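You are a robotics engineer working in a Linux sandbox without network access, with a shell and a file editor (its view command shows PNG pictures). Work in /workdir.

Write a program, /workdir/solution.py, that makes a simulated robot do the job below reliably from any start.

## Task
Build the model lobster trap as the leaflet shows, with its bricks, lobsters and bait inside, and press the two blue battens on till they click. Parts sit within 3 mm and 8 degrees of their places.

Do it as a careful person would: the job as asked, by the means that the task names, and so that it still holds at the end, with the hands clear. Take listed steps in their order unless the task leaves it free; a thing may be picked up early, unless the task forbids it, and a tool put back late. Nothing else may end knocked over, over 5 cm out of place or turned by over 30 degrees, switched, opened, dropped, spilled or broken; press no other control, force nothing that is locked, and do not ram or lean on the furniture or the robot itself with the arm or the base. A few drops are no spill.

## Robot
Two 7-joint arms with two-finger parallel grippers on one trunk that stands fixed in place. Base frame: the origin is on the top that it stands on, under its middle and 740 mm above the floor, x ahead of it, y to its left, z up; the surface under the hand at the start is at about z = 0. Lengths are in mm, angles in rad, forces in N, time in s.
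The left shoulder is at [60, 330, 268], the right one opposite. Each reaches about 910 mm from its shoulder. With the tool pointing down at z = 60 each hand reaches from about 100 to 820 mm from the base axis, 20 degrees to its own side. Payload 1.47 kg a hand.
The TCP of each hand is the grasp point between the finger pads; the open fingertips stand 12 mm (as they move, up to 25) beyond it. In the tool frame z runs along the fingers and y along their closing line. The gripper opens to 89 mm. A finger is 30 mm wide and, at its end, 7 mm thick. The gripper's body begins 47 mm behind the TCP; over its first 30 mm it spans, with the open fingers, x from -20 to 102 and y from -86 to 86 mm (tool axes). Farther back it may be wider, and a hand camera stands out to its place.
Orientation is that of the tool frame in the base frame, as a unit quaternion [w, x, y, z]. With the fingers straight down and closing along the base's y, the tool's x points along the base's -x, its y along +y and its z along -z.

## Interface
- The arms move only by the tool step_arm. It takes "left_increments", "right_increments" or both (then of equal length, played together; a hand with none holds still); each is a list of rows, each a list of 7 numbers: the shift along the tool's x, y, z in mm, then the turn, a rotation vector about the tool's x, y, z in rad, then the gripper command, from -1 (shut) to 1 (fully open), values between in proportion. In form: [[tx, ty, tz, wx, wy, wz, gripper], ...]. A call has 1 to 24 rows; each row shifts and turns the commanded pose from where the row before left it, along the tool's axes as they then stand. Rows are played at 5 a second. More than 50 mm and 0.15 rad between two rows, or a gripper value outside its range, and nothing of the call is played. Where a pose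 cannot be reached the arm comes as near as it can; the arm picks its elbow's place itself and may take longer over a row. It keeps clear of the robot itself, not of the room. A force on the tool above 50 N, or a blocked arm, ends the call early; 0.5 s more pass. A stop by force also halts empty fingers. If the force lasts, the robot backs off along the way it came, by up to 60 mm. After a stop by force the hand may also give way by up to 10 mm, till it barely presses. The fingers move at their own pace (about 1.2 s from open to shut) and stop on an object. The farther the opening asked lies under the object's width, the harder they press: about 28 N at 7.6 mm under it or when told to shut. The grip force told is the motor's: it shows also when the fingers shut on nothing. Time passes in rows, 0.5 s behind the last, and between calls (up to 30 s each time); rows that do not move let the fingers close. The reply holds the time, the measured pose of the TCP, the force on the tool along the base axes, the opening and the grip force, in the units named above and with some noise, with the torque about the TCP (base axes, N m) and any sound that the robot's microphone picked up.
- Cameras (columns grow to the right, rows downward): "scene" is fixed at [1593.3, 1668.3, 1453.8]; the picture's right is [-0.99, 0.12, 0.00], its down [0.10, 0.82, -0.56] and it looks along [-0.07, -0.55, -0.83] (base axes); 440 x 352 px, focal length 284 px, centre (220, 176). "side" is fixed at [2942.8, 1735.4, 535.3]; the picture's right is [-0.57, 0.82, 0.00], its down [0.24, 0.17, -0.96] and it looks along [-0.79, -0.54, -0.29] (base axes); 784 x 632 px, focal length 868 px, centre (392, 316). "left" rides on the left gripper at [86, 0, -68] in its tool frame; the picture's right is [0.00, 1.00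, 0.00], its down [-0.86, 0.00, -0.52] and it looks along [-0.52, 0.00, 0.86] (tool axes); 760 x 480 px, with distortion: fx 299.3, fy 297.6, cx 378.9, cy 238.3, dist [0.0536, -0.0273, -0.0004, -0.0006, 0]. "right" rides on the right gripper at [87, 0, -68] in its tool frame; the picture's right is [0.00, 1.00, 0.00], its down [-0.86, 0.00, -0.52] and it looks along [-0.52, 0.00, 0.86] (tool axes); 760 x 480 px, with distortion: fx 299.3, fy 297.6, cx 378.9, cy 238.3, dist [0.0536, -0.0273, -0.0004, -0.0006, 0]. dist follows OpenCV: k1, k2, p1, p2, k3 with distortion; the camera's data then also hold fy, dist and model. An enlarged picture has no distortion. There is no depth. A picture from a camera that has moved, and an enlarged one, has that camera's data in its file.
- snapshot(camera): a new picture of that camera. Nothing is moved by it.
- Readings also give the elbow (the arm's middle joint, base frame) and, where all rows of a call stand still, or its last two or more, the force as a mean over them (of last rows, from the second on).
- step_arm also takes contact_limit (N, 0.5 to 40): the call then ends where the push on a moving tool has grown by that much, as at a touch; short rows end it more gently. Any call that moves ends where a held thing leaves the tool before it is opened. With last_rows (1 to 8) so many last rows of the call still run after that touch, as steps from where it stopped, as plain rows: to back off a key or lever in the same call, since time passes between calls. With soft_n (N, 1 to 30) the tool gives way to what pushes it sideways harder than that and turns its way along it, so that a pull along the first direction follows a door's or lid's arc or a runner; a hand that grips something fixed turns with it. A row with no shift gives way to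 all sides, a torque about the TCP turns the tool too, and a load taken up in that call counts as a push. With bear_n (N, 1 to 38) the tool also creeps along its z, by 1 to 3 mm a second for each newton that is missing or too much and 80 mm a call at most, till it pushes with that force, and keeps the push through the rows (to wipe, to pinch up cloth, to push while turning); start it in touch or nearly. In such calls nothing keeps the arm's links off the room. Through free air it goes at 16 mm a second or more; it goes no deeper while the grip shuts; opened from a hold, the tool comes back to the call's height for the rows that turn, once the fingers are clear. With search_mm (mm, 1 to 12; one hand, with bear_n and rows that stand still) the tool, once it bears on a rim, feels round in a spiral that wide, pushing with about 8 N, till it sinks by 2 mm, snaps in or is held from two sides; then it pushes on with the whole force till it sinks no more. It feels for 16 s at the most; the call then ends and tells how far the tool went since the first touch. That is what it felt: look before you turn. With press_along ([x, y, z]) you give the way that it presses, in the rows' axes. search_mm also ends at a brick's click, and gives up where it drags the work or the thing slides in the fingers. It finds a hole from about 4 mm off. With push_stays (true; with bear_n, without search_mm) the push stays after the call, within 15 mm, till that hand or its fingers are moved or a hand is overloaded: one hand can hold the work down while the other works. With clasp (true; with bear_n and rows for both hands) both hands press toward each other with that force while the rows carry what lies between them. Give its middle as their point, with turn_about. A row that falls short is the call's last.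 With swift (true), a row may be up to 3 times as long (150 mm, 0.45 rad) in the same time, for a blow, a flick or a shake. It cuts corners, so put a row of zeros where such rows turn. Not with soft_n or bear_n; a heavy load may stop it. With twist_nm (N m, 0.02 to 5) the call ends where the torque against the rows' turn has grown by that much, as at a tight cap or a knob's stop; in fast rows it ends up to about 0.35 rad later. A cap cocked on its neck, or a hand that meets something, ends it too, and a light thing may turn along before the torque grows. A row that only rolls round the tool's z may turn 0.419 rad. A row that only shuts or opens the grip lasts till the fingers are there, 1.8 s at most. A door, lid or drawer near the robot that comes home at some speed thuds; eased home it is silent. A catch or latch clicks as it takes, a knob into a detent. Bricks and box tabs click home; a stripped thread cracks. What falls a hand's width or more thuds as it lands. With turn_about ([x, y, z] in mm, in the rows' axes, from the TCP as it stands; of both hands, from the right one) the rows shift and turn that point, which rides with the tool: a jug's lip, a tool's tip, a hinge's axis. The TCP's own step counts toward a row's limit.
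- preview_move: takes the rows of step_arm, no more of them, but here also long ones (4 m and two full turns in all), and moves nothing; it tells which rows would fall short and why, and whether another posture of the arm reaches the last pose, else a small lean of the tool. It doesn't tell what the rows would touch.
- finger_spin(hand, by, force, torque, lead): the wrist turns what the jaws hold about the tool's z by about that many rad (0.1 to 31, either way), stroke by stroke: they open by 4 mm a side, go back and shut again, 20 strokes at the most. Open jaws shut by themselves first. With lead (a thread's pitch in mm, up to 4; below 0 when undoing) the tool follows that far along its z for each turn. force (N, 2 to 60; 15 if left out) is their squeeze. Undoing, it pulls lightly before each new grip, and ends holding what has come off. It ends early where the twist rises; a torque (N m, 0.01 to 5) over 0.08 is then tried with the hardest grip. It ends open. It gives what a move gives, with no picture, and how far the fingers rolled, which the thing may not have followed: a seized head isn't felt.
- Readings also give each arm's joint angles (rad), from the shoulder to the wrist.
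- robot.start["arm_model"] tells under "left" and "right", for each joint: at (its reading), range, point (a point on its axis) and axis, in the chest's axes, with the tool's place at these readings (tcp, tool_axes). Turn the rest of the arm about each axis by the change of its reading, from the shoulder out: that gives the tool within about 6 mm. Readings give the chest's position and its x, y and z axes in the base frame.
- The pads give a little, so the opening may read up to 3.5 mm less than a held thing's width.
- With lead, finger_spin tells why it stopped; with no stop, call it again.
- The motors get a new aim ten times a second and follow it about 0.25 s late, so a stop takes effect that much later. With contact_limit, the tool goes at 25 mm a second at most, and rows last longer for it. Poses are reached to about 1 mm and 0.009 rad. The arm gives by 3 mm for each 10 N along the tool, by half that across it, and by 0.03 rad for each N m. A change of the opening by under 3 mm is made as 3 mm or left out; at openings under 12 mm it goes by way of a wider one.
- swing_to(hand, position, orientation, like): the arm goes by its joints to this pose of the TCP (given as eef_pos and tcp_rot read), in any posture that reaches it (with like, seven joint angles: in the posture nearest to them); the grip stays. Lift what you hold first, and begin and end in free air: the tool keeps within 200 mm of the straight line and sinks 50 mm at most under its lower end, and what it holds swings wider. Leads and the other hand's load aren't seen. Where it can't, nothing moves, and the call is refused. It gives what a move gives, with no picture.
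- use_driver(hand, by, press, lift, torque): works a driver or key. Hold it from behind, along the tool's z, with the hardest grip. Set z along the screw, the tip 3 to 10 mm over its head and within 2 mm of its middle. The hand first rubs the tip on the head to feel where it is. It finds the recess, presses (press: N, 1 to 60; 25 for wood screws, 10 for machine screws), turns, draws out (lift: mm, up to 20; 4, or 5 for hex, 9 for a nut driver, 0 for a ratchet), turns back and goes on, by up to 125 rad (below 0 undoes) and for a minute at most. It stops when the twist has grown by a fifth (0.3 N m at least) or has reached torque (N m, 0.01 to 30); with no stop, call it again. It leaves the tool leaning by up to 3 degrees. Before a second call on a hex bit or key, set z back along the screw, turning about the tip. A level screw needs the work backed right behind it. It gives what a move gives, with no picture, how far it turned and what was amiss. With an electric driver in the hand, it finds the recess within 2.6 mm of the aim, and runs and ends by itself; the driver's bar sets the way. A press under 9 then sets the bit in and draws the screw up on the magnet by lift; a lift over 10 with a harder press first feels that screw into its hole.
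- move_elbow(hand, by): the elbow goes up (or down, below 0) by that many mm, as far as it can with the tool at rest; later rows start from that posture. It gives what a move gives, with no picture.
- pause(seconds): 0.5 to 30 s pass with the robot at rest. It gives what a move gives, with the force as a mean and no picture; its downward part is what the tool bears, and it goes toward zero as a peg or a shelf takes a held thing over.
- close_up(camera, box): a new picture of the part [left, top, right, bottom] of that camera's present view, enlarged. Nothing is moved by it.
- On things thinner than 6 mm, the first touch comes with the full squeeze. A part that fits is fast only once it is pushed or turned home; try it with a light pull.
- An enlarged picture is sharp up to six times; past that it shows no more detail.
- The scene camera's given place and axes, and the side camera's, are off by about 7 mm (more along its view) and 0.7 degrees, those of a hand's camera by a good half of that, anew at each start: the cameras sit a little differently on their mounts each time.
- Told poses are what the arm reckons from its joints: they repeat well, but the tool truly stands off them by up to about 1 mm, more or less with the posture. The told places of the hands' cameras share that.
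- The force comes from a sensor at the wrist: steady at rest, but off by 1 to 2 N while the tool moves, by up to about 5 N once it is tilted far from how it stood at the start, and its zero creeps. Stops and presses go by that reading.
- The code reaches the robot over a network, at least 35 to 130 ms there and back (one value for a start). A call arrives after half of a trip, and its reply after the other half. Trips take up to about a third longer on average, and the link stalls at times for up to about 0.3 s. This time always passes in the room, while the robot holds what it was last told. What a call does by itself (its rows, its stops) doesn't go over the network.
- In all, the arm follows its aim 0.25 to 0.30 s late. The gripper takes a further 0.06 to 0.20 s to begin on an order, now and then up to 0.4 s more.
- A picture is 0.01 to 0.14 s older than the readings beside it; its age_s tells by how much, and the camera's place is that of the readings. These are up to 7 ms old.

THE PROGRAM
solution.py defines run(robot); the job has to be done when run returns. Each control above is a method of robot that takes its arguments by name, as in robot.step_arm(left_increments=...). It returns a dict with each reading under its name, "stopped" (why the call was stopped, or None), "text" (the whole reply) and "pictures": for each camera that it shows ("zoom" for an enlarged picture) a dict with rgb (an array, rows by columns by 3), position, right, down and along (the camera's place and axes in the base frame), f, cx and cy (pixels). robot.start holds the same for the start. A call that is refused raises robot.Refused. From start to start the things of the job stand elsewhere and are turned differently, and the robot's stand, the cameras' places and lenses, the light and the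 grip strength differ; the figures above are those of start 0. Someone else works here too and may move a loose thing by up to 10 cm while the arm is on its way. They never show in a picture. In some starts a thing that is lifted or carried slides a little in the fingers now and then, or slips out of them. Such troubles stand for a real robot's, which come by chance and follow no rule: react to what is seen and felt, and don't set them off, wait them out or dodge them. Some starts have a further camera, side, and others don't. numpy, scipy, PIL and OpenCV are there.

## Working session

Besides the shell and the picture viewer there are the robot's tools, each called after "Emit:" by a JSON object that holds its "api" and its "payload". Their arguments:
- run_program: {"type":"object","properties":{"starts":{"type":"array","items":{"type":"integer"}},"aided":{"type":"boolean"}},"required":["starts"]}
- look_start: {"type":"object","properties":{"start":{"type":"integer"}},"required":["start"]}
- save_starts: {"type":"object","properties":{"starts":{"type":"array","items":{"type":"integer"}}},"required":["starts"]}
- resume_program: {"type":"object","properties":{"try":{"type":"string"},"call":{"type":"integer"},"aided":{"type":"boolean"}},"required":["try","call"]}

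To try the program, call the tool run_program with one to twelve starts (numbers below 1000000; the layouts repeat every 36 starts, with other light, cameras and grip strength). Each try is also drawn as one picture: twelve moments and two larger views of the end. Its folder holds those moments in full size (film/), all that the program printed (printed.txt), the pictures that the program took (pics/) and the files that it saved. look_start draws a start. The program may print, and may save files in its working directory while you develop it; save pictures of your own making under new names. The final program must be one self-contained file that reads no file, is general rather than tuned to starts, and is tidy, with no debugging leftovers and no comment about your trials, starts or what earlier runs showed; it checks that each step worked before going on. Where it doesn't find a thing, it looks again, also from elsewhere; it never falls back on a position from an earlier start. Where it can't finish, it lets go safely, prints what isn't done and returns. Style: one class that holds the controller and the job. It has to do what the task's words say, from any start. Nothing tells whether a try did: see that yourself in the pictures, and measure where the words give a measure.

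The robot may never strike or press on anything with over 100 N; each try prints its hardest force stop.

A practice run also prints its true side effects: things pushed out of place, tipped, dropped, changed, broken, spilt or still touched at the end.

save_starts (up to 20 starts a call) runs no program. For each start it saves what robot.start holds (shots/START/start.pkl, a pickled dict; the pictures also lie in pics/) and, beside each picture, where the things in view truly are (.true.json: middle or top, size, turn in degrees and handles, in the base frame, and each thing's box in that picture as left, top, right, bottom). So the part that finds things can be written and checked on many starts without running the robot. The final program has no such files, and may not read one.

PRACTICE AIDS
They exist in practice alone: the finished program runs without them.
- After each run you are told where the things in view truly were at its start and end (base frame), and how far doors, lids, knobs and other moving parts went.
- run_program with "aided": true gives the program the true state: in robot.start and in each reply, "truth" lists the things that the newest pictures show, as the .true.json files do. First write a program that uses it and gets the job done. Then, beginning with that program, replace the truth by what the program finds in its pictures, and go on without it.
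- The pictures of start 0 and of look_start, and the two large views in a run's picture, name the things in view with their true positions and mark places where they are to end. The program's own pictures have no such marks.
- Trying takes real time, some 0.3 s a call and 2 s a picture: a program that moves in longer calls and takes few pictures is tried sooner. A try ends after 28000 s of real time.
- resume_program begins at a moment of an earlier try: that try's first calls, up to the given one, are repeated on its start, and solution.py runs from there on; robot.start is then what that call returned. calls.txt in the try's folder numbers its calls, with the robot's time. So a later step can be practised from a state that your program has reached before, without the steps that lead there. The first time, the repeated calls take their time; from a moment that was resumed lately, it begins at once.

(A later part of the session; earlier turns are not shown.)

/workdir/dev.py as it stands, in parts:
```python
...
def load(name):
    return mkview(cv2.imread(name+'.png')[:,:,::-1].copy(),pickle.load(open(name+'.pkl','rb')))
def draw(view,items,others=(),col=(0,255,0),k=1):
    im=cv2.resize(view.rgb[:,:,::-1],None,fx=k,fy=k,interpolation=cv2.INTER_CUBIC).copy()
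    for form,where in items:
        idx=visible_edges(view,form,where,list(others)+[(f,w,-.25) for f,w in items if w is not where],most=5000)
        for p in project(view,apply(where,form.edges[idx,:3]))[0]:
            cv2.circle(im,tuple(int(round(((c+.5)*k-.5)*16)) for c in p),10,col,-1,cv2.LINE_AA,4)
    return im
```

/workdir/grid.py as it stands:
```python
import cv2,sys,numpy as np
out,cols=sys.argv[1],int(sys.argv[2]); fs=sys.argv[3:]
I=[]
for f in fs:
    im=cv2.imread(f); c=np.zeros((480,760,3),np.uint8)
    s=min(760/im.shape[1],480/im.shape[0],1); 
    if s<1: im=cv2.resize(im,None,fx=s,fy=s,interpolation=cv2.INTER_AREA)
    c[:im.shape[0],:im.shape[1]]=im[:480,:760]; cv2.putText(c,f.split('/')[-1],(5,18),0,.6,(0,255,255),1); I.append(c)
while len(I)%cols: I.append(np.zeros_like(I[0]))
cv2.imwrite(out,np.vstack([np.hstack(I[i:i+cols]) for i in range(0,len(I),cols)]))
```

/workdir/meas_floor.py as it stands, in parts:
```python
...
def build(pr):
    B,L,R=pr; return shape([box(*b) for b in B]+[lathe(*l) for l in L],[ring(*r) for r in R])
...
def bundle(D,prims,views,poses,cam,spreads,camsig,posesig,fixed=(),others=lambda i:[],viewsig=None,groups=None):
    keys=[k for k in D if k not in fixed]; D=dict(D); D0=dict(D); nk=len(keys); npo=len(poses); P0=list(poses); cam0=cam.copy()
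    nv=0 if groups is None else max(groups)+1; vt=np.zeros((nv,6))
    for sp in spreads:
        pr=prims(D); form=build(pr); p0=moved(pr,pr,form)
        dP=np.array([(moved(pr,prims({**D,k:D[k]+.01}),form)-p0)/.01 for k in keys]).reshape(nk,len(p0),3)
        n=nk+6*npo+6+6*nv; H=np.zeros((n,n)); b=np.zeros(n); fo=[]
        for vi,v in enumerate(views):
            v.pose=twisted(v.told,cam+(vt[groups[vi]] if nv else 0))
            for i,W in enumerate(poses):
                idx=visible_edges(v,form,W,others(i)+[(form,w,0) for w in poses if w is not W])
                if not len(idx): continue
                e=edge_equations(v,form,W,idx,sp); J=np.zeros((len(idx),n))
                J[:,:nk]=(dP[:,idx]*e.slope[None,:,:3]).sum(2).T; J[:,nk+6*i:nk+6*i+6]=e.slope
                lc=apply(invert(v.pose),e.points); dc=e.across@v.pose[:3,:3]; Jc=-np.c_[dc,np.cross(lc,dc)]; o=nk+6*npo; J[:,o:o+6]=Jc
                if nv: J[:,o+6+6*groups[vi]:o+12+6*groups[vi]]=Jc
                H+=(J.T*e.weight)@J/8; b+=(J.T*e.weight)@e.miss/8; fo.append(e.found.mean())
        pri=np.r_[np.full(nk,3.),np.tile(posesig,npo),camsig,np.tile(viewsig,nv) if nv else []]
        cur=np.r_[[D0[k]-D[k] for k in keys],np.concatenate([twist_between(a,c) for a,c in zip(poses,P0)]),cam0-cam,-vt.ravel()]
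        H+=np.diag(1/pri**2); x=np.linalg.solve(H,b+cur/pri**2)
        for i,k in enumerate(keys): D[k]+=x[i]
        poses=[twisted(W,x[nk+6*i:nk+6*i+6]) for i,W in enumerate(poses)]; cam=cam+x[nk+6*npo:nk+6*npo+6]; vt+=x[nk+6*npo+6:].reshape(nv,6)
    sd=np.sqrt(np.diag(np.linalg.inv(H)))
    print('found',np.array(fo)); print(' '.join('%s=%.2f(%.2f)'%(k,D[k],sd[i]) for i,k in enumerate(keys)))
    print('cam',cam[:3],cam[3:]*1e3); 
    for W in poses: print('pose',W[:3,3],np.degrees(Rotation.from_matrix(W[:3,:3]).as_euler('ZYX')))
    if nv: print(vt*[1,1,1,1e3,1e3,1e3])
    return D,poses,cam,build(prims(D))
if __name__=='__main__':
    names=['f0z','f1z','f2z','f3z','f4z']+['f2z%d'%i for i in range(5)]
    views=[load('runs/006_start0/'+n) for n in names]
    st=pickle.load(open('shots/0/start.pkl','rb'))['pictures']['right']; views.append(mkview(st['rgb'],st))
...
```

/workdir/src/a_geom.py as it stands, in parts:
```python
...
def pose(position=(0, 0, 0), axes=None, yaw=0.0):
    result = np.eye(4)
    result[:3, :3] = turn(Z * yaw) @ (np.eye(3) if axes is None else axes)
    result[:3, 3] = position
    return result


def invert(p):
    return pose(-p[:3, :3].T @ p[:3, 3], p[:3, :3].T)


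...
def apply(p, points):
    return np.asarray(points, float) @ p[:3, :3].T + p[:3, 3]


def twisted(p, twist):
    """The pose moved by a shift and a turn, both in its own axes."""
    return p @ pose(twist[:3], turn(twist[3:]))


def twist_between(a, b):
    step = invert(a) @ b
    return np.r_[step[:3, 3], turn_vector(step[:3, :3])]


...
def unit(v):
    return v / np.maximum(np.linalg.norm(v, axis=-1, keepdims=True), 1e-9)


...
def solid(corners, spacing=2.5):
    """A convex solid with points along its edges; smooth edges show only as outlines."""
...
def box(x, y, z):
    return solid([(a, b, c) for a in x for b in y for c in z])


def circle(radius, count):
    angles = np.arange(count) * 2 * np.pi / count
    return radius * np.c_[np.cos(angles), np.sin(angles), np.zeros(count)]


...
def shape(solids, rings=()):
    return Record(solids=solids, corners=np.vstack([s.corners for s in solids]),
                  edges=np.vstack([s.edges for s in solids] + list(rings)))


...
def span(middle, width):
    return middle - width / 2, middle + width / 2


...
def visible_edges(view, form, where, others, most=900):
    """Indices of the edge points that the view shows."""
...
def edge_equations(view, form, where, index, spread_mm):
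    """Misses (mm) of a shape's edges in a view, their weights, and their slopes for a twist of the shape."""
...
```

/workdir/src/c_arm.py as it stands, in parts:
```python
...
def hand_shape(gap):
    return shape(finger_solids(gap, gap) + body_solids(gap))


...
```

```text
truly, at the end (base frame, mm): trap floor middle [505.0, 66.0, 23.0], turned 89.0 degrees; side panel middle [428.0, -235.0, 52.0], turned 90.0 degrees; side panel middle [378.0, -235.0, 52.0], turned 90.0 degrees; top lath middle [624.0, -235.0, 30.0], turned 90.0 degrees; top lath middle [578.0, -235.0, 30.0], turned 90.0 degrees; top lath middle [532.0, -235.0, 30.0], turned 90.0 degrees; top lath middle [486.0, -235.0, 30.0], turned 90.0 degrees; end frame middle [430.0, 269.0, 61.0], turned 95.0 degrees; end frame middle [422.0, 359.0, 61.0], turned 95.0 degrees; net frame middle [426.0, 314.0, 53.0], turned 95.0 degrees; ballast brick middle [512.0, 214.0, 9.0], turned 178.0 degrees; toy lobster middle [627.0, 313.0, 21.0], turned 95.0 degrees; ballast brick middle [546.0, 370.0, 27.0], turned 95.0 degrees; toy lobster middle [617.0, 422.0, 21.0], turned 95.0 degrees; bait bead middle [530.0, 434.0, 32.0], turned 41.0 degrees; model buoy middle [540.0, 490.0, 53.0], turned 95.0 degrees
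left 0.0 [ 0.803 -0.49  -0.658  2.224 -0.302  1.33  -2.864] [0. 0. 0. 0. 0. 0.] None
left 1.3 [ 0.817 -0.461 -0.609  1.95  -0.257  1.578 -2.885] [ 0.4 -0.3 -0.5  0.   0.   0. ] None
right 1.3 [ 0.368  0.133  0.316  1.824 -0.044  1.192 -2.443] [0.  0.  0.1 0.  0.  0. ] None
right 2.8 [ 0.374  0.145  0.328  1.438 -0.047  1.566 -2.443] [0.5 0.2 0.6 0.  0.  0. ] None
left 9.8 [ 0.065 -0.202  0.024  1.742 -0.145  1.854  2.597] [-0.289  0.377 -0.158  0.    -0.    -0.001] None
right 16.3 [ 0.058 -0.202  0.035  1.744 -0.148  1.855  2.594] [-0.088  0.237 -0.201  0.004  0.001 -0.003] None
left 19.4 [ 0.103 -0.033 -0.061  1.646 -0.264  1.398  1.117] [ 0.436  0.429 -0.042  0.001 -0.004 -0.   ] None
left 22.7 [ 0.166  0.04   0.01   1.597  0.105  1.229 -0.374] [-0.189  0.32   0.604 -0.001  0.     0.004] None
left 26.0 [ 0.222 -0.14   0.003  1.716  0.279  1.653 -1.859] [-0.222  0.196  0.071 -0.001 -0.004 -0.001] None
left 29.5 [-0.239 -0.367 -0.192  1.904 -0.065  1.597 -0.768] [ 0.495 -0.393 -0.1   -0.001  0.004  0.001] None
right 32.6 [ 0.096 -0.037 -0.054  1.651 -0.264  1.396  1.119] [ 0.683  0.217  0.242 -0.001 -0.003  0.003] None
right 35.9 [ 0.159  0.044  0.017  1.59   0.105  1.234 -0.37 ] [ 0.245 -0.653  0.631  0.001 -0.004 -0.002] None
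right 39.2 [ 0.215 -0.145  0.009  1.724  0.283  1.646 -1.859] [-0.377 -0.779  0.547 -0.003 -0.002  0.003] None
right 42.7 [-0.246 -0.368 -0.187  1.906 -0.068  1.595 -0.771] [ 0.034  1.077  0.3   -0.002 -0.    -0.003] None

start 10: the program ran to its end; ended at 39 s after 21 calls; force stops 0; side effects: none; picture: runs/009_start10/film.png
truly, at the start (base frame, mm): trap floor middle [473.0, -33.0, 23.0], turned 90.0 degrees; side panel middle [438.0, -322.0, 52.0], turned 87.0 degrees; side panel middle [388.0, -319.0, 52.0], turned 87.0 degrees; top lath middle [634.0, -332.0, 30.0], turned 87.0 degrees; top lath middle [588.0, -330.0, 30.0], turned 87.0 degrees; top lath middle [542.0, -328.0, 30.0], turned 87.0 degrees; top lath middle [496.0, -325.0, 30.0], turned 87.0 degrees; end frame middle [410.0, 168.0, 61.0], turned 88.0 degrees; end frame middle [414.0, 257.0, 61.0], turned 88.0 degrees; net frame middle [412.0, 212.0, 53.0], turned 88.0 degrees; ballast brick middle [681.0, 381.0, 22.0], turned 152.0 degrees; toy lobster middle [611.0, 184.0, 21.0], turned 88.0 degrees; ballast brick middle [528.0, 238.0, 27.0], turned 5.0 degrees; toy lobster middle [616.0, 294.0, 21.0], turned 88.0 degrees; bait bead middle [547.0, 322.0, 32.0], turned 88.0 degrees; model buoy middle [549.0, 372.0, 53.0], turned 88.0 degrees
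truly, at the end (base frame, mm): trap floor middle [473.0, -33.0, 23.0], turned 90.0 degrees; side panel middle [438.0, -322.0, 52.0], turned 87.0 degrees; side panel middle [388.0, -319.0, 52.0], turned 87.0 degrees; top lath middle [634.0, -332.0, 30.0], turned 87.0 degrees; top lath middle [588.0, -330.0, 30.0], turned 87.0 degrees; top lath middle [542.0, -328.0, 30.0], turned 87.0 degrees; top lath middle [496.0, -325.0, 30.0], turned 87.0 degrees; end frame middle [410.0, 168.0, 61.0], turned 88.0 degrees; end frame middle [414.0, 257.0, 61.0], turned 88.0 degrees; net frame middle [412.0, 212.0, 53.0], turned 88.0 degrees; ballast brick middle [681.0, 381.0, 22.0], turned 152.0 degrees; toy lobster middle [611.0, 184.0, 21.0], turned 88.0 degrees; ballast brick middle [528.0, 238.0, 27.0], turned 5.0 degrees; toy lobster middle [616.0, 294.0, 21.0], turned 88.0 degrees; bait bead middle [547.0, 322.0, 32.0], turned 88.0 degrees; model buoy middle [549.0, 372.0, 53.0], turned 88.0 degrees
left 0.0 [ 1.075 -0.559 -0.422  2.164 -0.22   1.497 -2.414] [0. 0. 0. 0. 0. 0.] None
left 0.8 [ 1.079 -0.536 -0.41   2.051 -0.206  1.59  -2.424] [-0.199 -0.3   -0.3    0.     0.     0.002] None
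right 0.8 [ 1.051 -0.41  -0.38   2.073 -0.15   1.452 -2.423] [0.  0.1 0.  0.  0.  0. ] None
right 1.6 [ 1.052 -0.393 -0.37   1.96  -0.14   1.548 -2.431] [ 0.2   -0.4   -0.4   -0.002  0.     0.   ] None
left 7.9 [ 0.084 -0.201  0.01   1.74  -0.147  1.859  2.597] [ 0.167 -0.073 -0.647  0.002  0.001  0.004] None
right 14.3 [ 0.073 -0.204  0.019  1.745 -0.148  1.854  2.602] [-0.117  0.237 -0.106  0.004 -0.001  0.004] None
left 17.2 [ 0.12  -0.035 -0.077  1.651 -0.269  1.396  1.121] [ 0.25   0.02   0.946  0.004 -0.001  0.   ] None
left 20.2 [ 0.182  0.042 -0.005  1.59   0.106  1.234 -0.372] [ 0.026  0.729 -0.48  -0.001 -0.002  0.002] None
left 23.3 [ 0.236 -0.14  -0.01   1.716  0.279  1.655 -1.855] [-0.294  0.656 -0.369 -0.002 -0.002 -0.003] None
left 26.6 [-0.227 -0.368 -0.199  1.904 -0.072  1.6   -0.761] [-0.103 -0.282  0.    -0.    -0.002 -0.003] None
right 29.4 [ 0.112 -0.035 -0.068  1.649 -0.269  1.398  1.119] [ 0.631 -0.329 -0.088 -0.003  0.001 -0.002] None
right 32.5 [ 0.175  0.044  0.002  1.59   0.101  1.234 -0.367] [ 0.373  0.19  -0.271 -0.003 -0.003 -0.   ] None
right 35.6 [ 0.229 -0.143 -0.005  1.721  0.284  1.649 -1.861] [-0.019 -0.27   0.342 -0.003  0.001  0.001] None
right 39.0 [-0.232 -0.365 -0.197  1.901 -0.07   1.6   -0.768] [ 0.265  0.735 -0.4    0.    -0.    -0.003] None

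start 11: the program ran to its end; ended at 40 s after 21 calls; force stops 0; side effects: none; picture: runs/009_start11/film.png
truly, at the start (base frame, mm): trap floor middle [539.0, 86.0, 23.0], turned -3.0 degrees; side panel middle [429.0, -203.0, 52.0], turned 97.0 degrees; side panel middle [379.0, -209.0, 52.0], turned 97.0 degrees; top lath middle [624.0, -180.0, 30.0], turned 97.0 degrees; top lath middle [578.0, -185.0, 30.0], turned 97.0 degrees; top lath middle [532.0, -191.0, 30.0], turned 97.0 degrees; top lath middle [487.0, -196.0, 30.0], turned 97.0 degrees; end frame middle [435.0, 265.0, 61.0], turned 90.0 degrees; end frame middle [435.0, 355.0, 61.0], turned 90.0 degrees; net frame middle [435.0, 310.0, 53.0], turned 90.0 degrees; ballast brick middle [560.0, 270.0, 27.0], turned 90.0 degrees; toy lobster middle [635.0, 290.0, 21.0], turned 90.0 degrees; ballast brick middle [560.0, 355.0, 27.0], turned 90.0 degrees; toy lobster middle [635.0, 400.0, 21.0], turned 90.0 degrees; bait bead middle [565.0, 425.0, 32.0], turned 90.0 degrees; model buoy middle [565.0, 475.0, 53.0], turned 90.0 degrees
truly, at the end (base frame, mm): trap floor middle [539.0, 86.0, 23.0], turned -3.0 degrees; side panel middle [429.0, -203.0, 52.0], turned 97.0 degrees; side panel middle [379.0, -209.0, 52.0], turned 97.0 degrees; top lath middle [624.0, -180.0, 30.0], turned 97.0 degrees; top lath middle [578.0, -185.0, 30.0], turned 97.0 degrees; top lath middle [532.0, -191.0, 30.0], turned 97.0 degrees; top lath middle [487.0, -196.0, 30.0], turned 97.0 degrees; end frame middle [435.0, 265.0, 61.0], turned 90.0 degrees; end frame middle [435.0, 355.0, 61.0], turned 90.0 degrees; net frame middle [435.0, 310.0, 53.0], turned 90.0 degrees; ballast brick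 middle [560.0, 270.0, 27.0], turned 90.0 degrees; toy lobster middle [635.0, 290.0, 21.0], turned 90.0 degrees; ballast brick middle [560.0, 355.0, 27.0], turned 90.0 degrees; toy lobster middle [635.0, 400.0, 21.0], turned 90.0 degrees; bait bead middle [565.0, 425.0, 32.0], turned 90.0 degrees; model buoy middle [565.0, 475.0, 53.0], turned 90.0 degrees
left 0.0 [ 1.045 -0.869 -0.532  2.602 -0.41   1.351 -2.368] [0. 0. 0. 0. 0. 0.] None
left 1.4 [ 1.082 -0.791 -0.415  2.18  -0.295  1.698 -2.402] [ 0.199 -0.3   -0.201  0.002 -0.    -0.   ] None
right 1.4 [ 0.194  0.384  0.489  1.454 -0.182  1.349 -2.45 ] [-0.1  0.1  0.   0.   0.   0. ] None
right 2.6 [ 0.265  0.456  0.492  1.044 -0.211  1.688 -2.452] [0.  0.4 0.5 0.  0.  0. ] None
left 9.0 [ 0.084 -0.204  0.009  1.745 -0.147  1.854  2.595] [ 0.303 -0.221  0.231  0.001 -0.003  0.003] None
right 15.4 [ 0.019 -0.206  0.063  1.747 -0.138  1.85   2.587] [ 0.36  -0.082  0.353  0.001 -0.004 -0.001] None
left 18.4 [ 0.122 -0.038 -0.079  1.655 -0.271  1.393  1.122] [ 0.804 -0.094  0.487  0.003  0.001 -0.001] None
left 21.4 [ 0.183  0.04  -0.009  1.595  0.106  1.229 -0.367] [ 0.41  -0.017 -0.05   0.001  0.002 -0.004] None
left 24.5 [ 0.239 -0.138 -0.012  1.714  0.279  1.653 -1.857] [-0.2   -0.163  0.078 -0.002 -0.002  0.001] None
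left 27.8 [-0.225 -0.37  -0.202  1.908 -0.07   1.595 -0.761] [ 0.299 -0.641  0.2    0.001  0.004 -0.003] None
right 30.7 [ 0.065 -0.037 -0.021  1.651 -0.269  1.398  1.119] [-0.231  0.473 -0.036 -0.004  0.002 -0.002] None
right 33.8 [ 0.129  0.038  0.047  1.597  0.101  1.227 -0.368] [-0.01  -0.37  -0.282 -0.     0.002 -0.002] None
right 36.8 [ 0.185 -0.145  0.035  1.723  0.288  1.648 -1.866] [-0.302 -0.556  0.256 -0.004 -0.001 -0.   ] None
right 40.1 [-0.208 -0.37  -0.213  1.904 -0.077  1.6   -0.763] [ 0.026  0.222 -0.5    0.    -0.    -0.003] None
```

```bash
cd /workdir
python3 grid.py v/m1.png 2 runs/009_start3/v{0,2,5,7}.png; python3 grid.py v/m2.png 2 runs/009_start10/v{0,1,2,3}.png
```

```text
(no output)
```

View /workdir/v/m1.png

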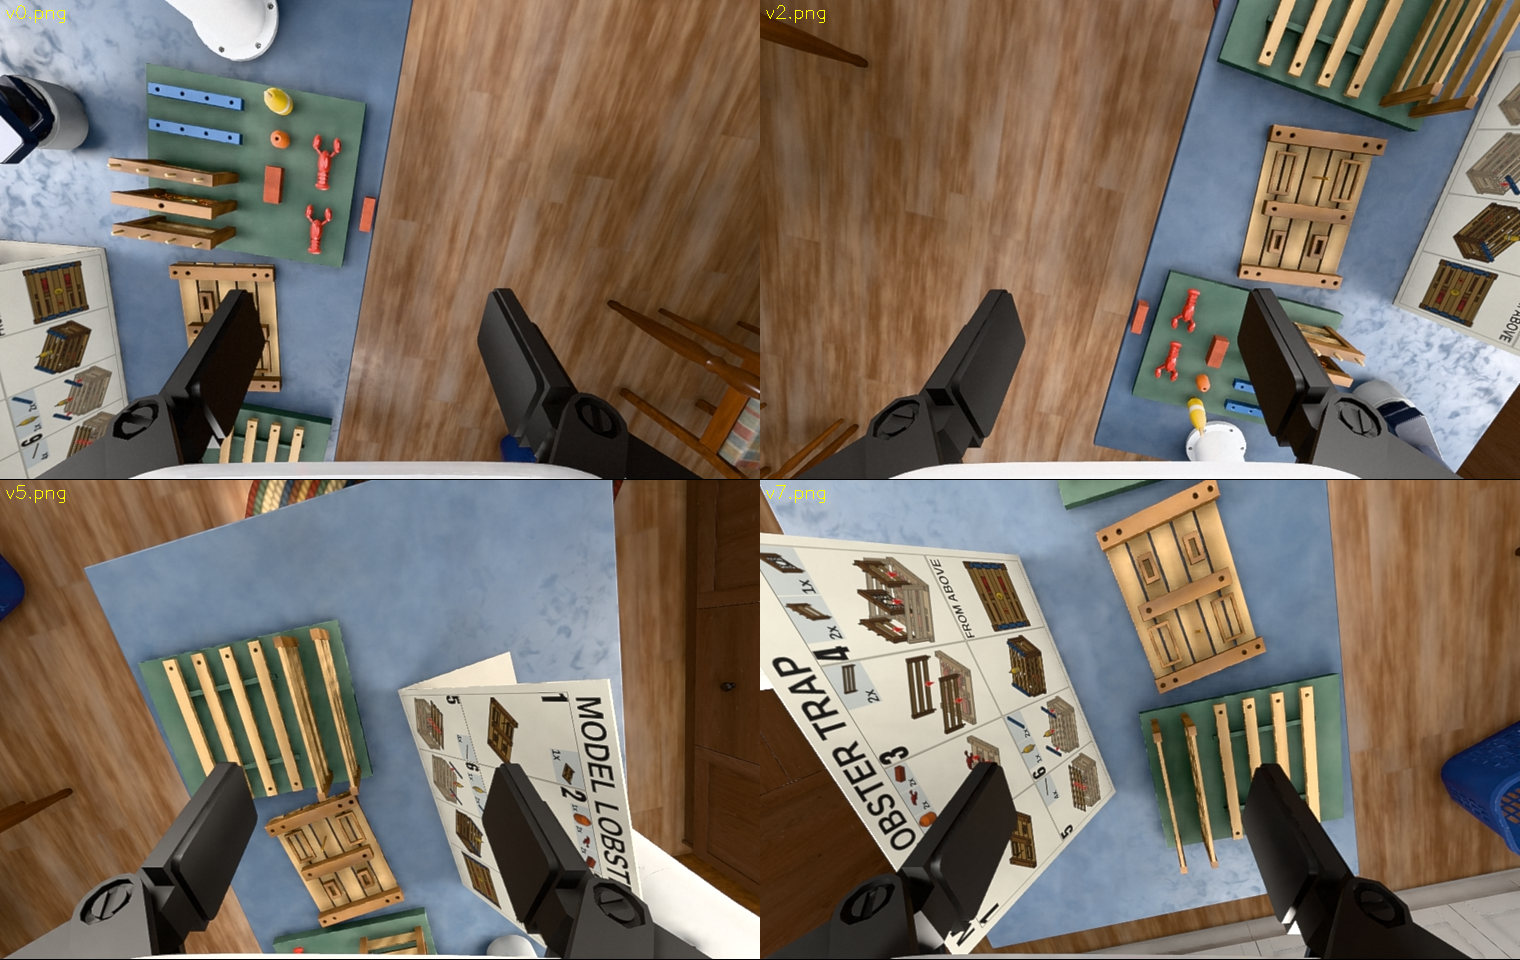

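View /workdir/v/m2.png

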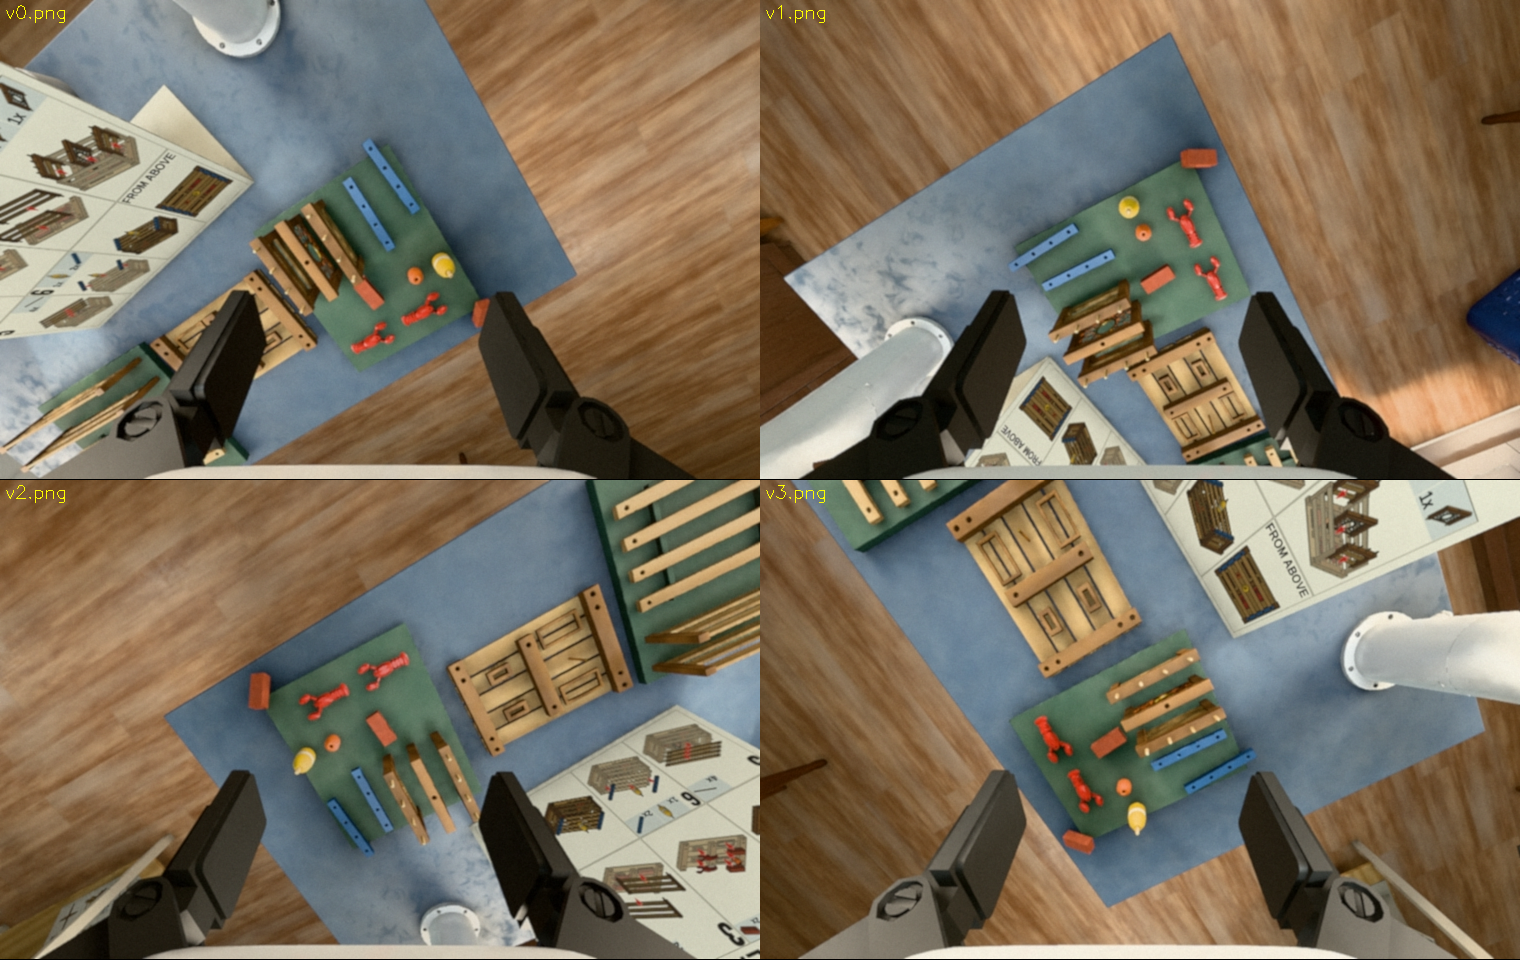

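```bash
cd /workdir && cat > measure.py <<'EOF'
"generic fit of shape parameters (dev)"
from dev import *
from scipy.spatial import cKDTree
def bundle(D,build,views,poses,cam,spreads,camsig,posesig,fixed=(),groups=None,viewsig=(.3,.3,.3,.001,.001,.001),sees=None,others=(),dsig=2.):
    keys=[k for k in D if k not in fixed]; D={k:float(v) for k,v in D.items()}; D0=dict(D); nk=len(keys); npo=len(poses); P0=list(poses); cam0=cam.copy()
    groups=groups or list(range(len(views))); nv=max(groups)+1; vt=np.zeros((nv,6))
    for sp in spreads:
        form=build(Record(**D)); p0=form.edges[:,:3]; dP=np.zeros((nk,len(p0),3))
        for i,k in enumerate(keys):
            p1=build(Record(**{**D,k:D[k]+.002})).edges[:,:3]; d,j=cKDTree(p1).query(p0); dP[i]=np.where((d<.05)[:,None],(p1[j]-p0)/.002,0)
        n=nk+6*npo+6+6*nv; H=np.zeros((n,n)); b=np.zeros(n); fo=[]
        for vi,v in enumerate(views):
            v.pose=twisted(v.told,cam+vt[groups[vi]])
            for i,W in enumerate(poses):
                if sees and i not in sees[vi]: continue
                idx=visible_edges(v,form,W,list(others)+([] if sees else [(form,w,0) for w in poses if w is not W]))
                if not len(idx): continue
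                e=edge_equations(v,form,W,idx,sp); J=np.zeros((len(idx),n))
                J[:,:nk]=(dP[:,idx]*e.slope[None,:,:3]).sum(2).T; J[:,nk+6*i:nk+6*i+6]=e.slope
                lc=apply(invert(v.pose),e.points); dc=e.across@v.pose[:3,:3]; Jc=-np.c_[dc,np.cross(lc,dc)]; o=nk+6*npo; J[:,o:o+6]=Jc
                J[:,o+6+6*groups[vi]:o+12+6*groups[vi]]=Jc
                H+=(J.T*e.weight)@J/8; b+=(J.T*e.weight)@e.miss/8; fo.append(e.found.mean())
        pri=np.r_[np.full(nk,dsig),np.resize(np.ravel(posesig),6*npo),camsig,np.tile(viewsig,nv)]
        cur=np.r_[[D0[k]-D[k] for k in keys],np.concatenate([twist_between(a,c) for a,c in zip(poses,P0)]),cam0-cam,-vt.ravel()]
        H+=np.diag(1/pri**2); x=np.linalg.solve(H,b+cur/pri**2)
        for i,k in enumerate(keys): D[k]+=x[i]
        poses=[twisted(W,x[nk+6*i:nk+6*i+6]) for i,W in enumerate(poses)]; cam=cam+x[nk+6*npo:nk+6*npo+6]; vt+=x[nk+6*npo+6:].reshape(nv,6)
    sd=np.sqrt(np.diag(np.linalg.inv(H)))
    print('found',np.array(fo)); print(' '.join('%s=%.2f(%.2f)'%(k,D[k],sd[i]) for i,k in enumerate(keys)))
    for W in poses: print('pose',W[:3,3],np.degrees(Rotation.from_matrix(W[:3,:3]).as_euler('ZYX')))
    return D,poses,cam,build(Record(**D))
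def back(view,px,z):
    d=view.pose[:3,:3]@np.r_[(np.array(px)-view.centre)/view.f,1]; return view.pose[:3,3]+d*(z-view.pose[2,3])/d[2]
def tri(pairs):
    A=np.zeros((3,3));b=np.zeros(3)
    for v,px in pairs:
        d=unit(v.pose[:3,:3]@np.r_[(np.array(px)-v.centre)/v.f,1]); M=np.eye(3)-np.outer(d,d); A+=M; b+=M@v.pose[:3,3]
    return np.linalg.solve(A,b)
EOF
cat > t1.py <<'EOF'
from measure import *
V=[load('runs/009_start10/v%d'%i) for i in range(8)]
print('leaflet corner',back(V[0],(253,182),0),back(V[3],(473,157),0),'stand',back(V[0],(165,86),0))
print('left tray',[back(V[2],p,18) for p in((401,144),(262,208))],[back(V[1],p,18) for p in((250,247),(489,294))],back(V[3],(250,242),18),back(V[3],(426,148),18))
V=[load('runs/009_start3/v%d'%i) for i in range(8)]
print('left tray',[back(V[0],p,18) for p in((147,64),(366,103),(342,266))])
print('right tray',[back(V[5],p,18) for p in((139,183),(338,141),(372,292))],[back(V[7],p,18) for p in((380,232),(578,194),(583,338))])
print('leaflet',back(V[5],(399,210),0),back(V[7],(355,315),0),back(V[7],(260,75),0),back(V[2],(634,303),0),'stand',back(V[5],(510,172),0),'top',tri([(V[5],(610,199)),(V[7],(190,474))]))
print('trunk',back(V[0],(88,118),0),back(V[0],(70,82),0),'base',back(V[0],(238,60),10),back(V[0],(280,18),10))
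print('rails',[back(V[5],p,26) for p in((188,210),(278,188))],[back(V[7],p,26) for p in((465,259),(558,246))])
EOF
python3 t1.py
```

```text
leaflet corner [260.57 183.4    0.  ] [267.76 189.69   0.  ] stand [ 70.46 168.95   0.  ]
left tray [array([656.68, 133.59,  18.  ]), array([683.95, 380.46,  18.  ])] [array([331.21, 410.72,  18.  ]), array([648.36, 127.69,  18.  ])] [661.1  124.17  18.  ] [331.33 137.76  18.  ]
left tray [array([ 44.25, 177.41,  18.  ]), array([272.74, 410.06,  18.  ]), array([461.19, 223.86,  18.  ])]
right tray [array([ 903.01, -207.38,   18.  ]), array([ 655.82, -424.84,   18.  ]), array([ 482.67, -229.54,   18.  ])] [array([ 472.76, -209.52,   18.  ]), array([720.38,   7.51,  18.  ]), array([ 901.92, -195.44,   18.  ])]
leaflet [ 514.48 -377.82    0.  ] [ 515.47 -376.26    0.  ] [190.03 -90.99  -0.  ] [ 193.61 -107.97    0.  ] stand [ 387.44 -524.87    0.  ] top [ 401.45 -499.27  249.4 ]
trunk [32.77 36.64  0.  ] [-18.63  54.14   0.  ] base [113.31 289.09  10.  ] [107.49 375.15  10.  ]
rails [array([ 814.96, -209.01,   26.  ]), array([ 703.76, -314.08,   26.  ])] [array([ 620.52, -176.29,   26.  ]), array([742.61, -79.03,  26.  ])]
```

```bash
cd /workdir && python3 - <<'EOF'
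import cv2,numpy as np
a=cv2.imread('runs/009_start3/film/'+sorted(__import__('os').listdir('runs/009_start3/film'))[-1]); print(a.shape, sorted(__import__('os').listdir('runs/009_start3/film')))
EOF
python3 grid.py v/m1.png 2 runs/009_start3/v4.png runs/009_start3/v6.png shots/3/pics/000_side.png runs/009_start10/v4.png 2>/dev/null || python3 grid.py v/m1.png 2 runs/009_start3/v4.png runs/009_start3/v6.png shots/3/pics/000_scene.png runs/009_start10/v4.png
```

```text
(400, 640, 3) ['00_0s.png', '01_8s.png', '02_8s.png', '03_14s.png', '04_21s.png', '05_28s.png', '06_28s.png', '07_34s.png', '08_41s.png', '09_42s.png', '10_42s.png', '11_42s.png']
```

View /workdir/v/m1.png

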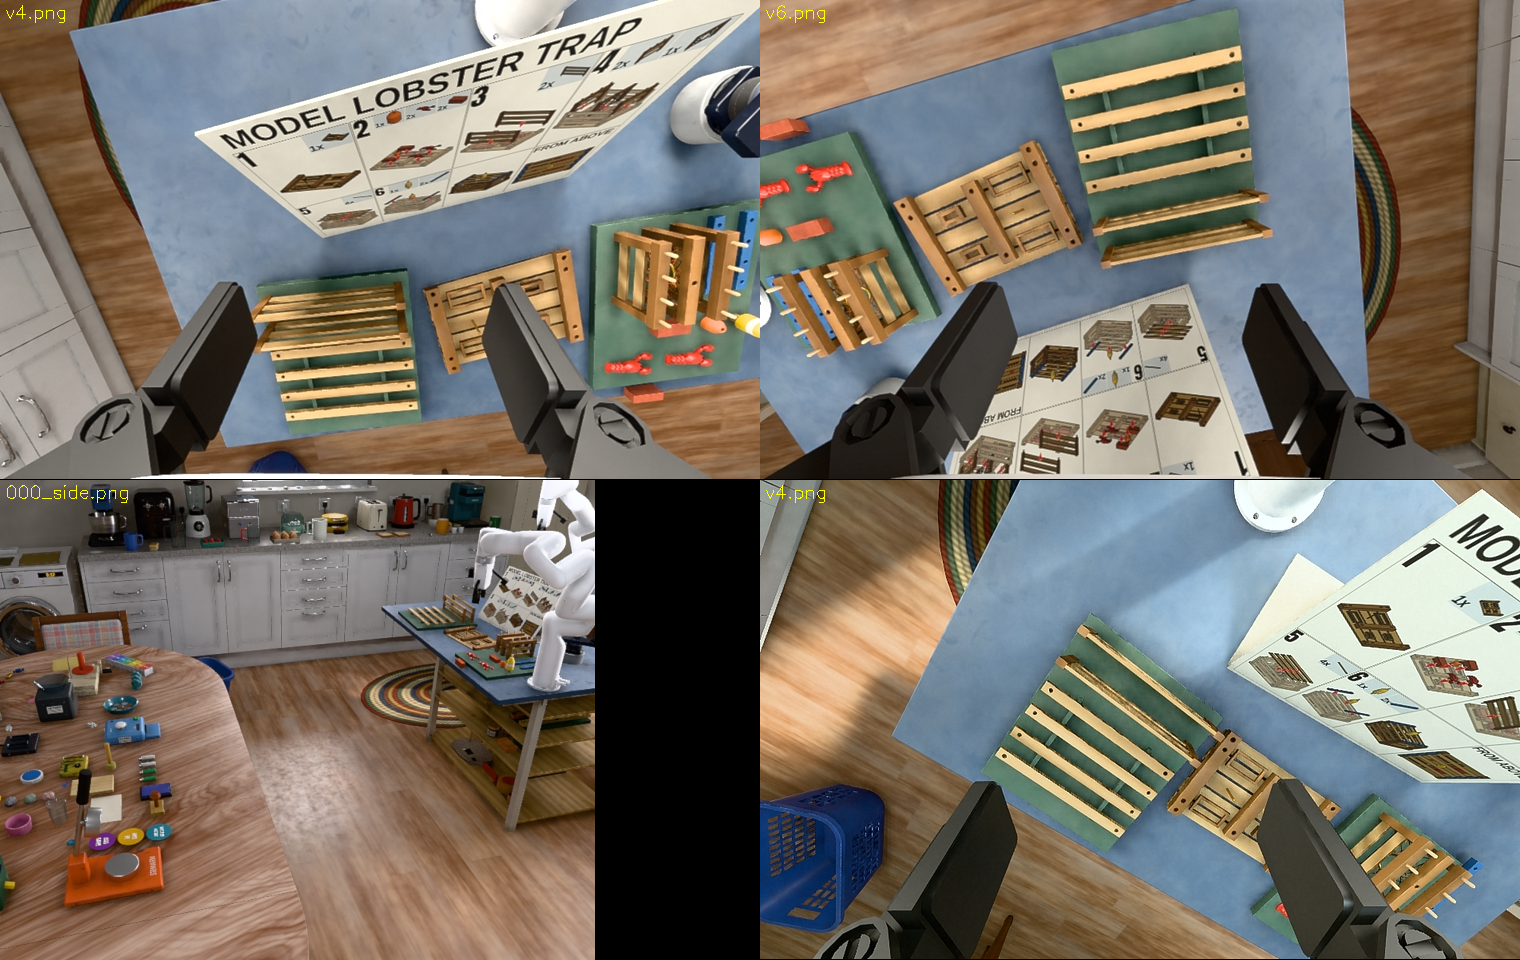

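```bash
cd /workdir && cat > t2.py <<'EOF'
from measure import *
R=lambda run,ns:[load('runs/%s/%s'%(run,n)) for n in ns.split()]
cr=np.array([-5.2,.5,-3,-.003,.009,.009]); cl=np.array([5.3,-1.8,-6.6,.006,.003,-.009])
SP=[2,2,1.5,1.5,1,1,1,.7,.7,.5,.5,.4,.4,.3,.3]
def blob(x,y,z,a,b,c,yaw=0):
    pts=np.vstack([circle(np.sqrt(1-h*h),12)+(0,0,h) for h in(-.85,-.45,0,.45,.85)])*(a,b,c/.85)
    return solid(apply(pose((x,y,z),yaw=yaw),pts),1.5)
def lob(g):
    return shape([blob(g.bx,0,g.bz,g.ba,g.bb,g.bc),blob(g.s1,0,g.z1,g.sa,g.b1,g.c1),blob(g.s2,0,g.z2,g.sa,g.b2,g.c2),blob(g.s3,0,g.z3,g.sa,g.b3,g.c3),blob(g.fx,0,g.fz,g.fa,g.fb,g.fc),box(span(g.kx,g.kl),span(0,g.kw),(-9,g.kt))]
      +[blob(g.ax,s*g.ay,g.az,g.aa,g.ab,g.ac,s*g.ayaw/20) for s in(-1,1)]+[blob(g.cx,s*g.cy,g.cz,g.ca,g.cb,g.cc,s*g.cyaw/20) for s in(-1,1)])
D=dict(bx=3,bz=7.5,ba=17,bb=10,bc=7.5,s1=-17,s2=-23,s3=-29,sa=4.5,z1=6.5,z2=5.5,z3=4.5,b1=9,b2=8.5,b3=8,c1=6,c2=5.3,c3=4.5,fx=-36,fz=2.5,fa=5,fb=11,fc=2.5,kx=0,kl=24,kw=8,kt=2,ax=17,ay=10,az=5,aa=8,ab=2.5,ac=2.5,ayaw=15,cx=30,cy=15.5,cz=5,ca=10.5,cb=6,cc=4.5,cyaw=-3)
def show(items,out):
    ims=[np.pad(draw(v,it),((0,99),(0,99),(0,0)))[:480,:760] for v,it in items]
    cv2.imwrite(out,np.vstack([np.hstack(ims[:2]),np.hstack(ims[2:4])]))
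if __name__=='__main__':
    for n in 's0za s0zb s0zc s1za s1zb s1zc s1zd s2za s2zb s2zc e1zb e1z e0z'.split():
        v=load('runs/006_start0/'+n); v.pose=twisted(v.told,cl); print(n,v.d['hand'],v.pose[:3,3],v.pose[:3,2],round(v.f),back(v,(380,240),25))
    for n in('loba','lobb','enda','neta','beada','beadb'):
        v=load('runs/008_start0/'+n); print(n,v.d['tools']['left'][0][0],v.d['tools']['left'][0][1][:,0],round(v.f))
EOF
python3 t2.py
```

```text
s0za left [553.8  385.54 286.66] [ 0.17 -0.   -0.99] 2009 [634.54 406.42  25.  ]
s0zb left [553.7  385.64 286.76] [ 0.17 -0.   -0.99] 1920 [562.94 446.59  25.  ]
s0zc left [553.6  385.64 286.76] [ 0.17 -0.   -0.99] 1352 [580.58 574.14  25.  ]
s1za left [549.07 332.37 284.45] [ 0.2   0.23 -0.95] 1885 [630.59 404.62  25.  ]
s1zb left [549.07 332.27 284.45] [ 0.2   0.23 -0.95] 2030 [559.1  444.36  25.  ]
s1zc left [549.07 332.27 284.45] [ 0.2   0.23 -0.95] 1585 [577.   570.03  25.  ]
s1zd left [549.07 332.27 284.45] [ 0.2   0.23 -0.95] 994 [444.06 452.87  25.  ]
s2za left [550.16 332.58 290.37] [ 0.21  0.22 -0.95] 1920 [630.67 404.04  25.  ]
s2zb left [549.64 332.68 292.14] [ 0.21  0.22 -0.95] 2226 [560.02 430.9   25.  ]
s2zc left [549.64 332.59 292.14] [ 0.21  0.22 -0.95] 624 [462.38 388.87  25.  ]
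e1zb left [410.22 335.81 385.9 ] [ 0.08  0.   -1.  ] 1077 [432.48 455.5   25.  ]
e1z left [410.22 335.71 385.9 ] [ 0.08  0.   -1.  ] 852 [439.94 310.87  25.  ]
e0z left [340.7  527.79 295.04] [ 0.32 -0.55 -0.77] 899 [454.68 317.67  25.  ]
loba [519.5 250.1 260.3] [ 1. -0. -0.] 2424
lobb [519.8 249.9 259.8] [ 0.    1.   -0.01] 2427
enda [520.4 249.8 260.8] [ 1.    0.01 -0.  ] 1403
neta [520.7 249.6 259.9] [ 1. -0. -0.] 1403
beada [519.8 249.3 261.8] [1. 0. 0.] 3490
beadb [520.3 250.2 261.7] [ 0.    1.   -0.01] 3490
```

```bash
cd /workdir && cat >> t2.py <<'EOF'
def fixv(V):
    for v in V: v.told=v.pose=twisted(v.told,cl if v.d['hand']=='left' else cr)
    return V
EOF
cat > t3.py <<'EOF'
from t2 import *
exec(open('src/c_arm.py').read())
V=fixv(R('006_start0','s0za s1za s2za')+R('008_start0','loba lobb'))
print(back(V[0],(600,240),25),back(V[0],(60,240),25))
P=[pose((635,400,18),yaw=np.pi/2)]
for v in V[3:]:
    (p,Rm),gap,_=v.d['tools']['left']; T=pose(p,Rm); v.blockers=[(hand_shape(19),T,1.)]
    T0=pose((635,400,45),np.diag([-1.,1,-1]),-np.pi/2); P.append(T@invert(T0)@P[0])
Z6=np.zeros(6); sees=[[0],[0],[0],[1],[2]]
ps=[[.5,.5,.1,.002,.002,.02]]+[[3,3,3,.1,.1,.1]]*2
_,P,_,form=bundle(D,lob,V,P,Z6,[3,3,3,2,2,2,1,1,1],[.01]*3+[1e-4]*3,ps,fixed=list(D),sees=sees,viewsig=[2,2,2,.003,.003,.003])
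D,P,_,form=bundle(D,lob,V,P,Z6,[1.5,1.5,1,1,1,.7,.7,.7,.5,.5,.5,.4,.4,.3,.3,.3],[.01]*3+[1e-4]*3,ps,sees=sees,viewsig=[2,2,2,.003,.003,.003],dsig=1.5)
show([(V[0],[(form,P[0])]),(V[1],[(form,P[0])]),(V[3],[(form,P[1])]),(V[4],[(form,P[2])])],'v/a.png')
EOF
python3 t3.py
```

```text
[634.25 436.11  25.  ] [634.97 363.18  25.  ]
found [0.82 0.79 0.81 0.57 0.94]

pose [635.   399.9   18.01] [90.47  0.02 -0.02]
pose [519.78 252.29 232.38] [-1.61 -0.67  1.26]
pose [520.93 249.28 233.22] [89.37  0.55  0.11]
found [0.97 0.93 0.95 0.68 0.94]
bx=2.45(0.59) bz=8.01(0.54) ba=16.96(0.40) bb=10.60(0.21) bc=6.95(0.68) s1=-16.95(0.54) s2=-22.94(0.57) s3=-28.91(0.57) sa=6.20(0.35) z1=6.24(0.55) z2=5.28(0.53) z3=4.42(0.61) b1=9.33(0.26) b2=8.78(0.23) b3=8.26(0.22) c1=6.61(0.47) c2=5.36(0.41) c3=4.95(0.49) fx=-35.86(0.54) fz=2.66(0.63) fa=5.64(0.27) fb=11.19(0.28) fc=2.47(0.31) kx=0.12(0.86) kl=24.00(1.25) kw=7.58(0.83) kt=2.10(1.36) ax=17.35(0.70) ay=10.31(0.50) az=3.25(0.56) aa=7.82(1.11) ab=0.71(0.24) ac=2.88(0.32) ayaw=14.88(0.74) cx=29.68(0.56) cy=15.80(0.12) cz=4.95(0.60) ca=11.05(0.23) cb=6.00(0.13) cc=4.53(0.29) cyaw=-4.17(0.47)
pose [635.07 399.87  18.01] [90.81  0.02 -0.02]
pose [520.15 252.65 232.33] [-0.75 -0.2  -0.45]
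pose [521.3  249.51 233.32] [89.43  0.08 -0.22]
```

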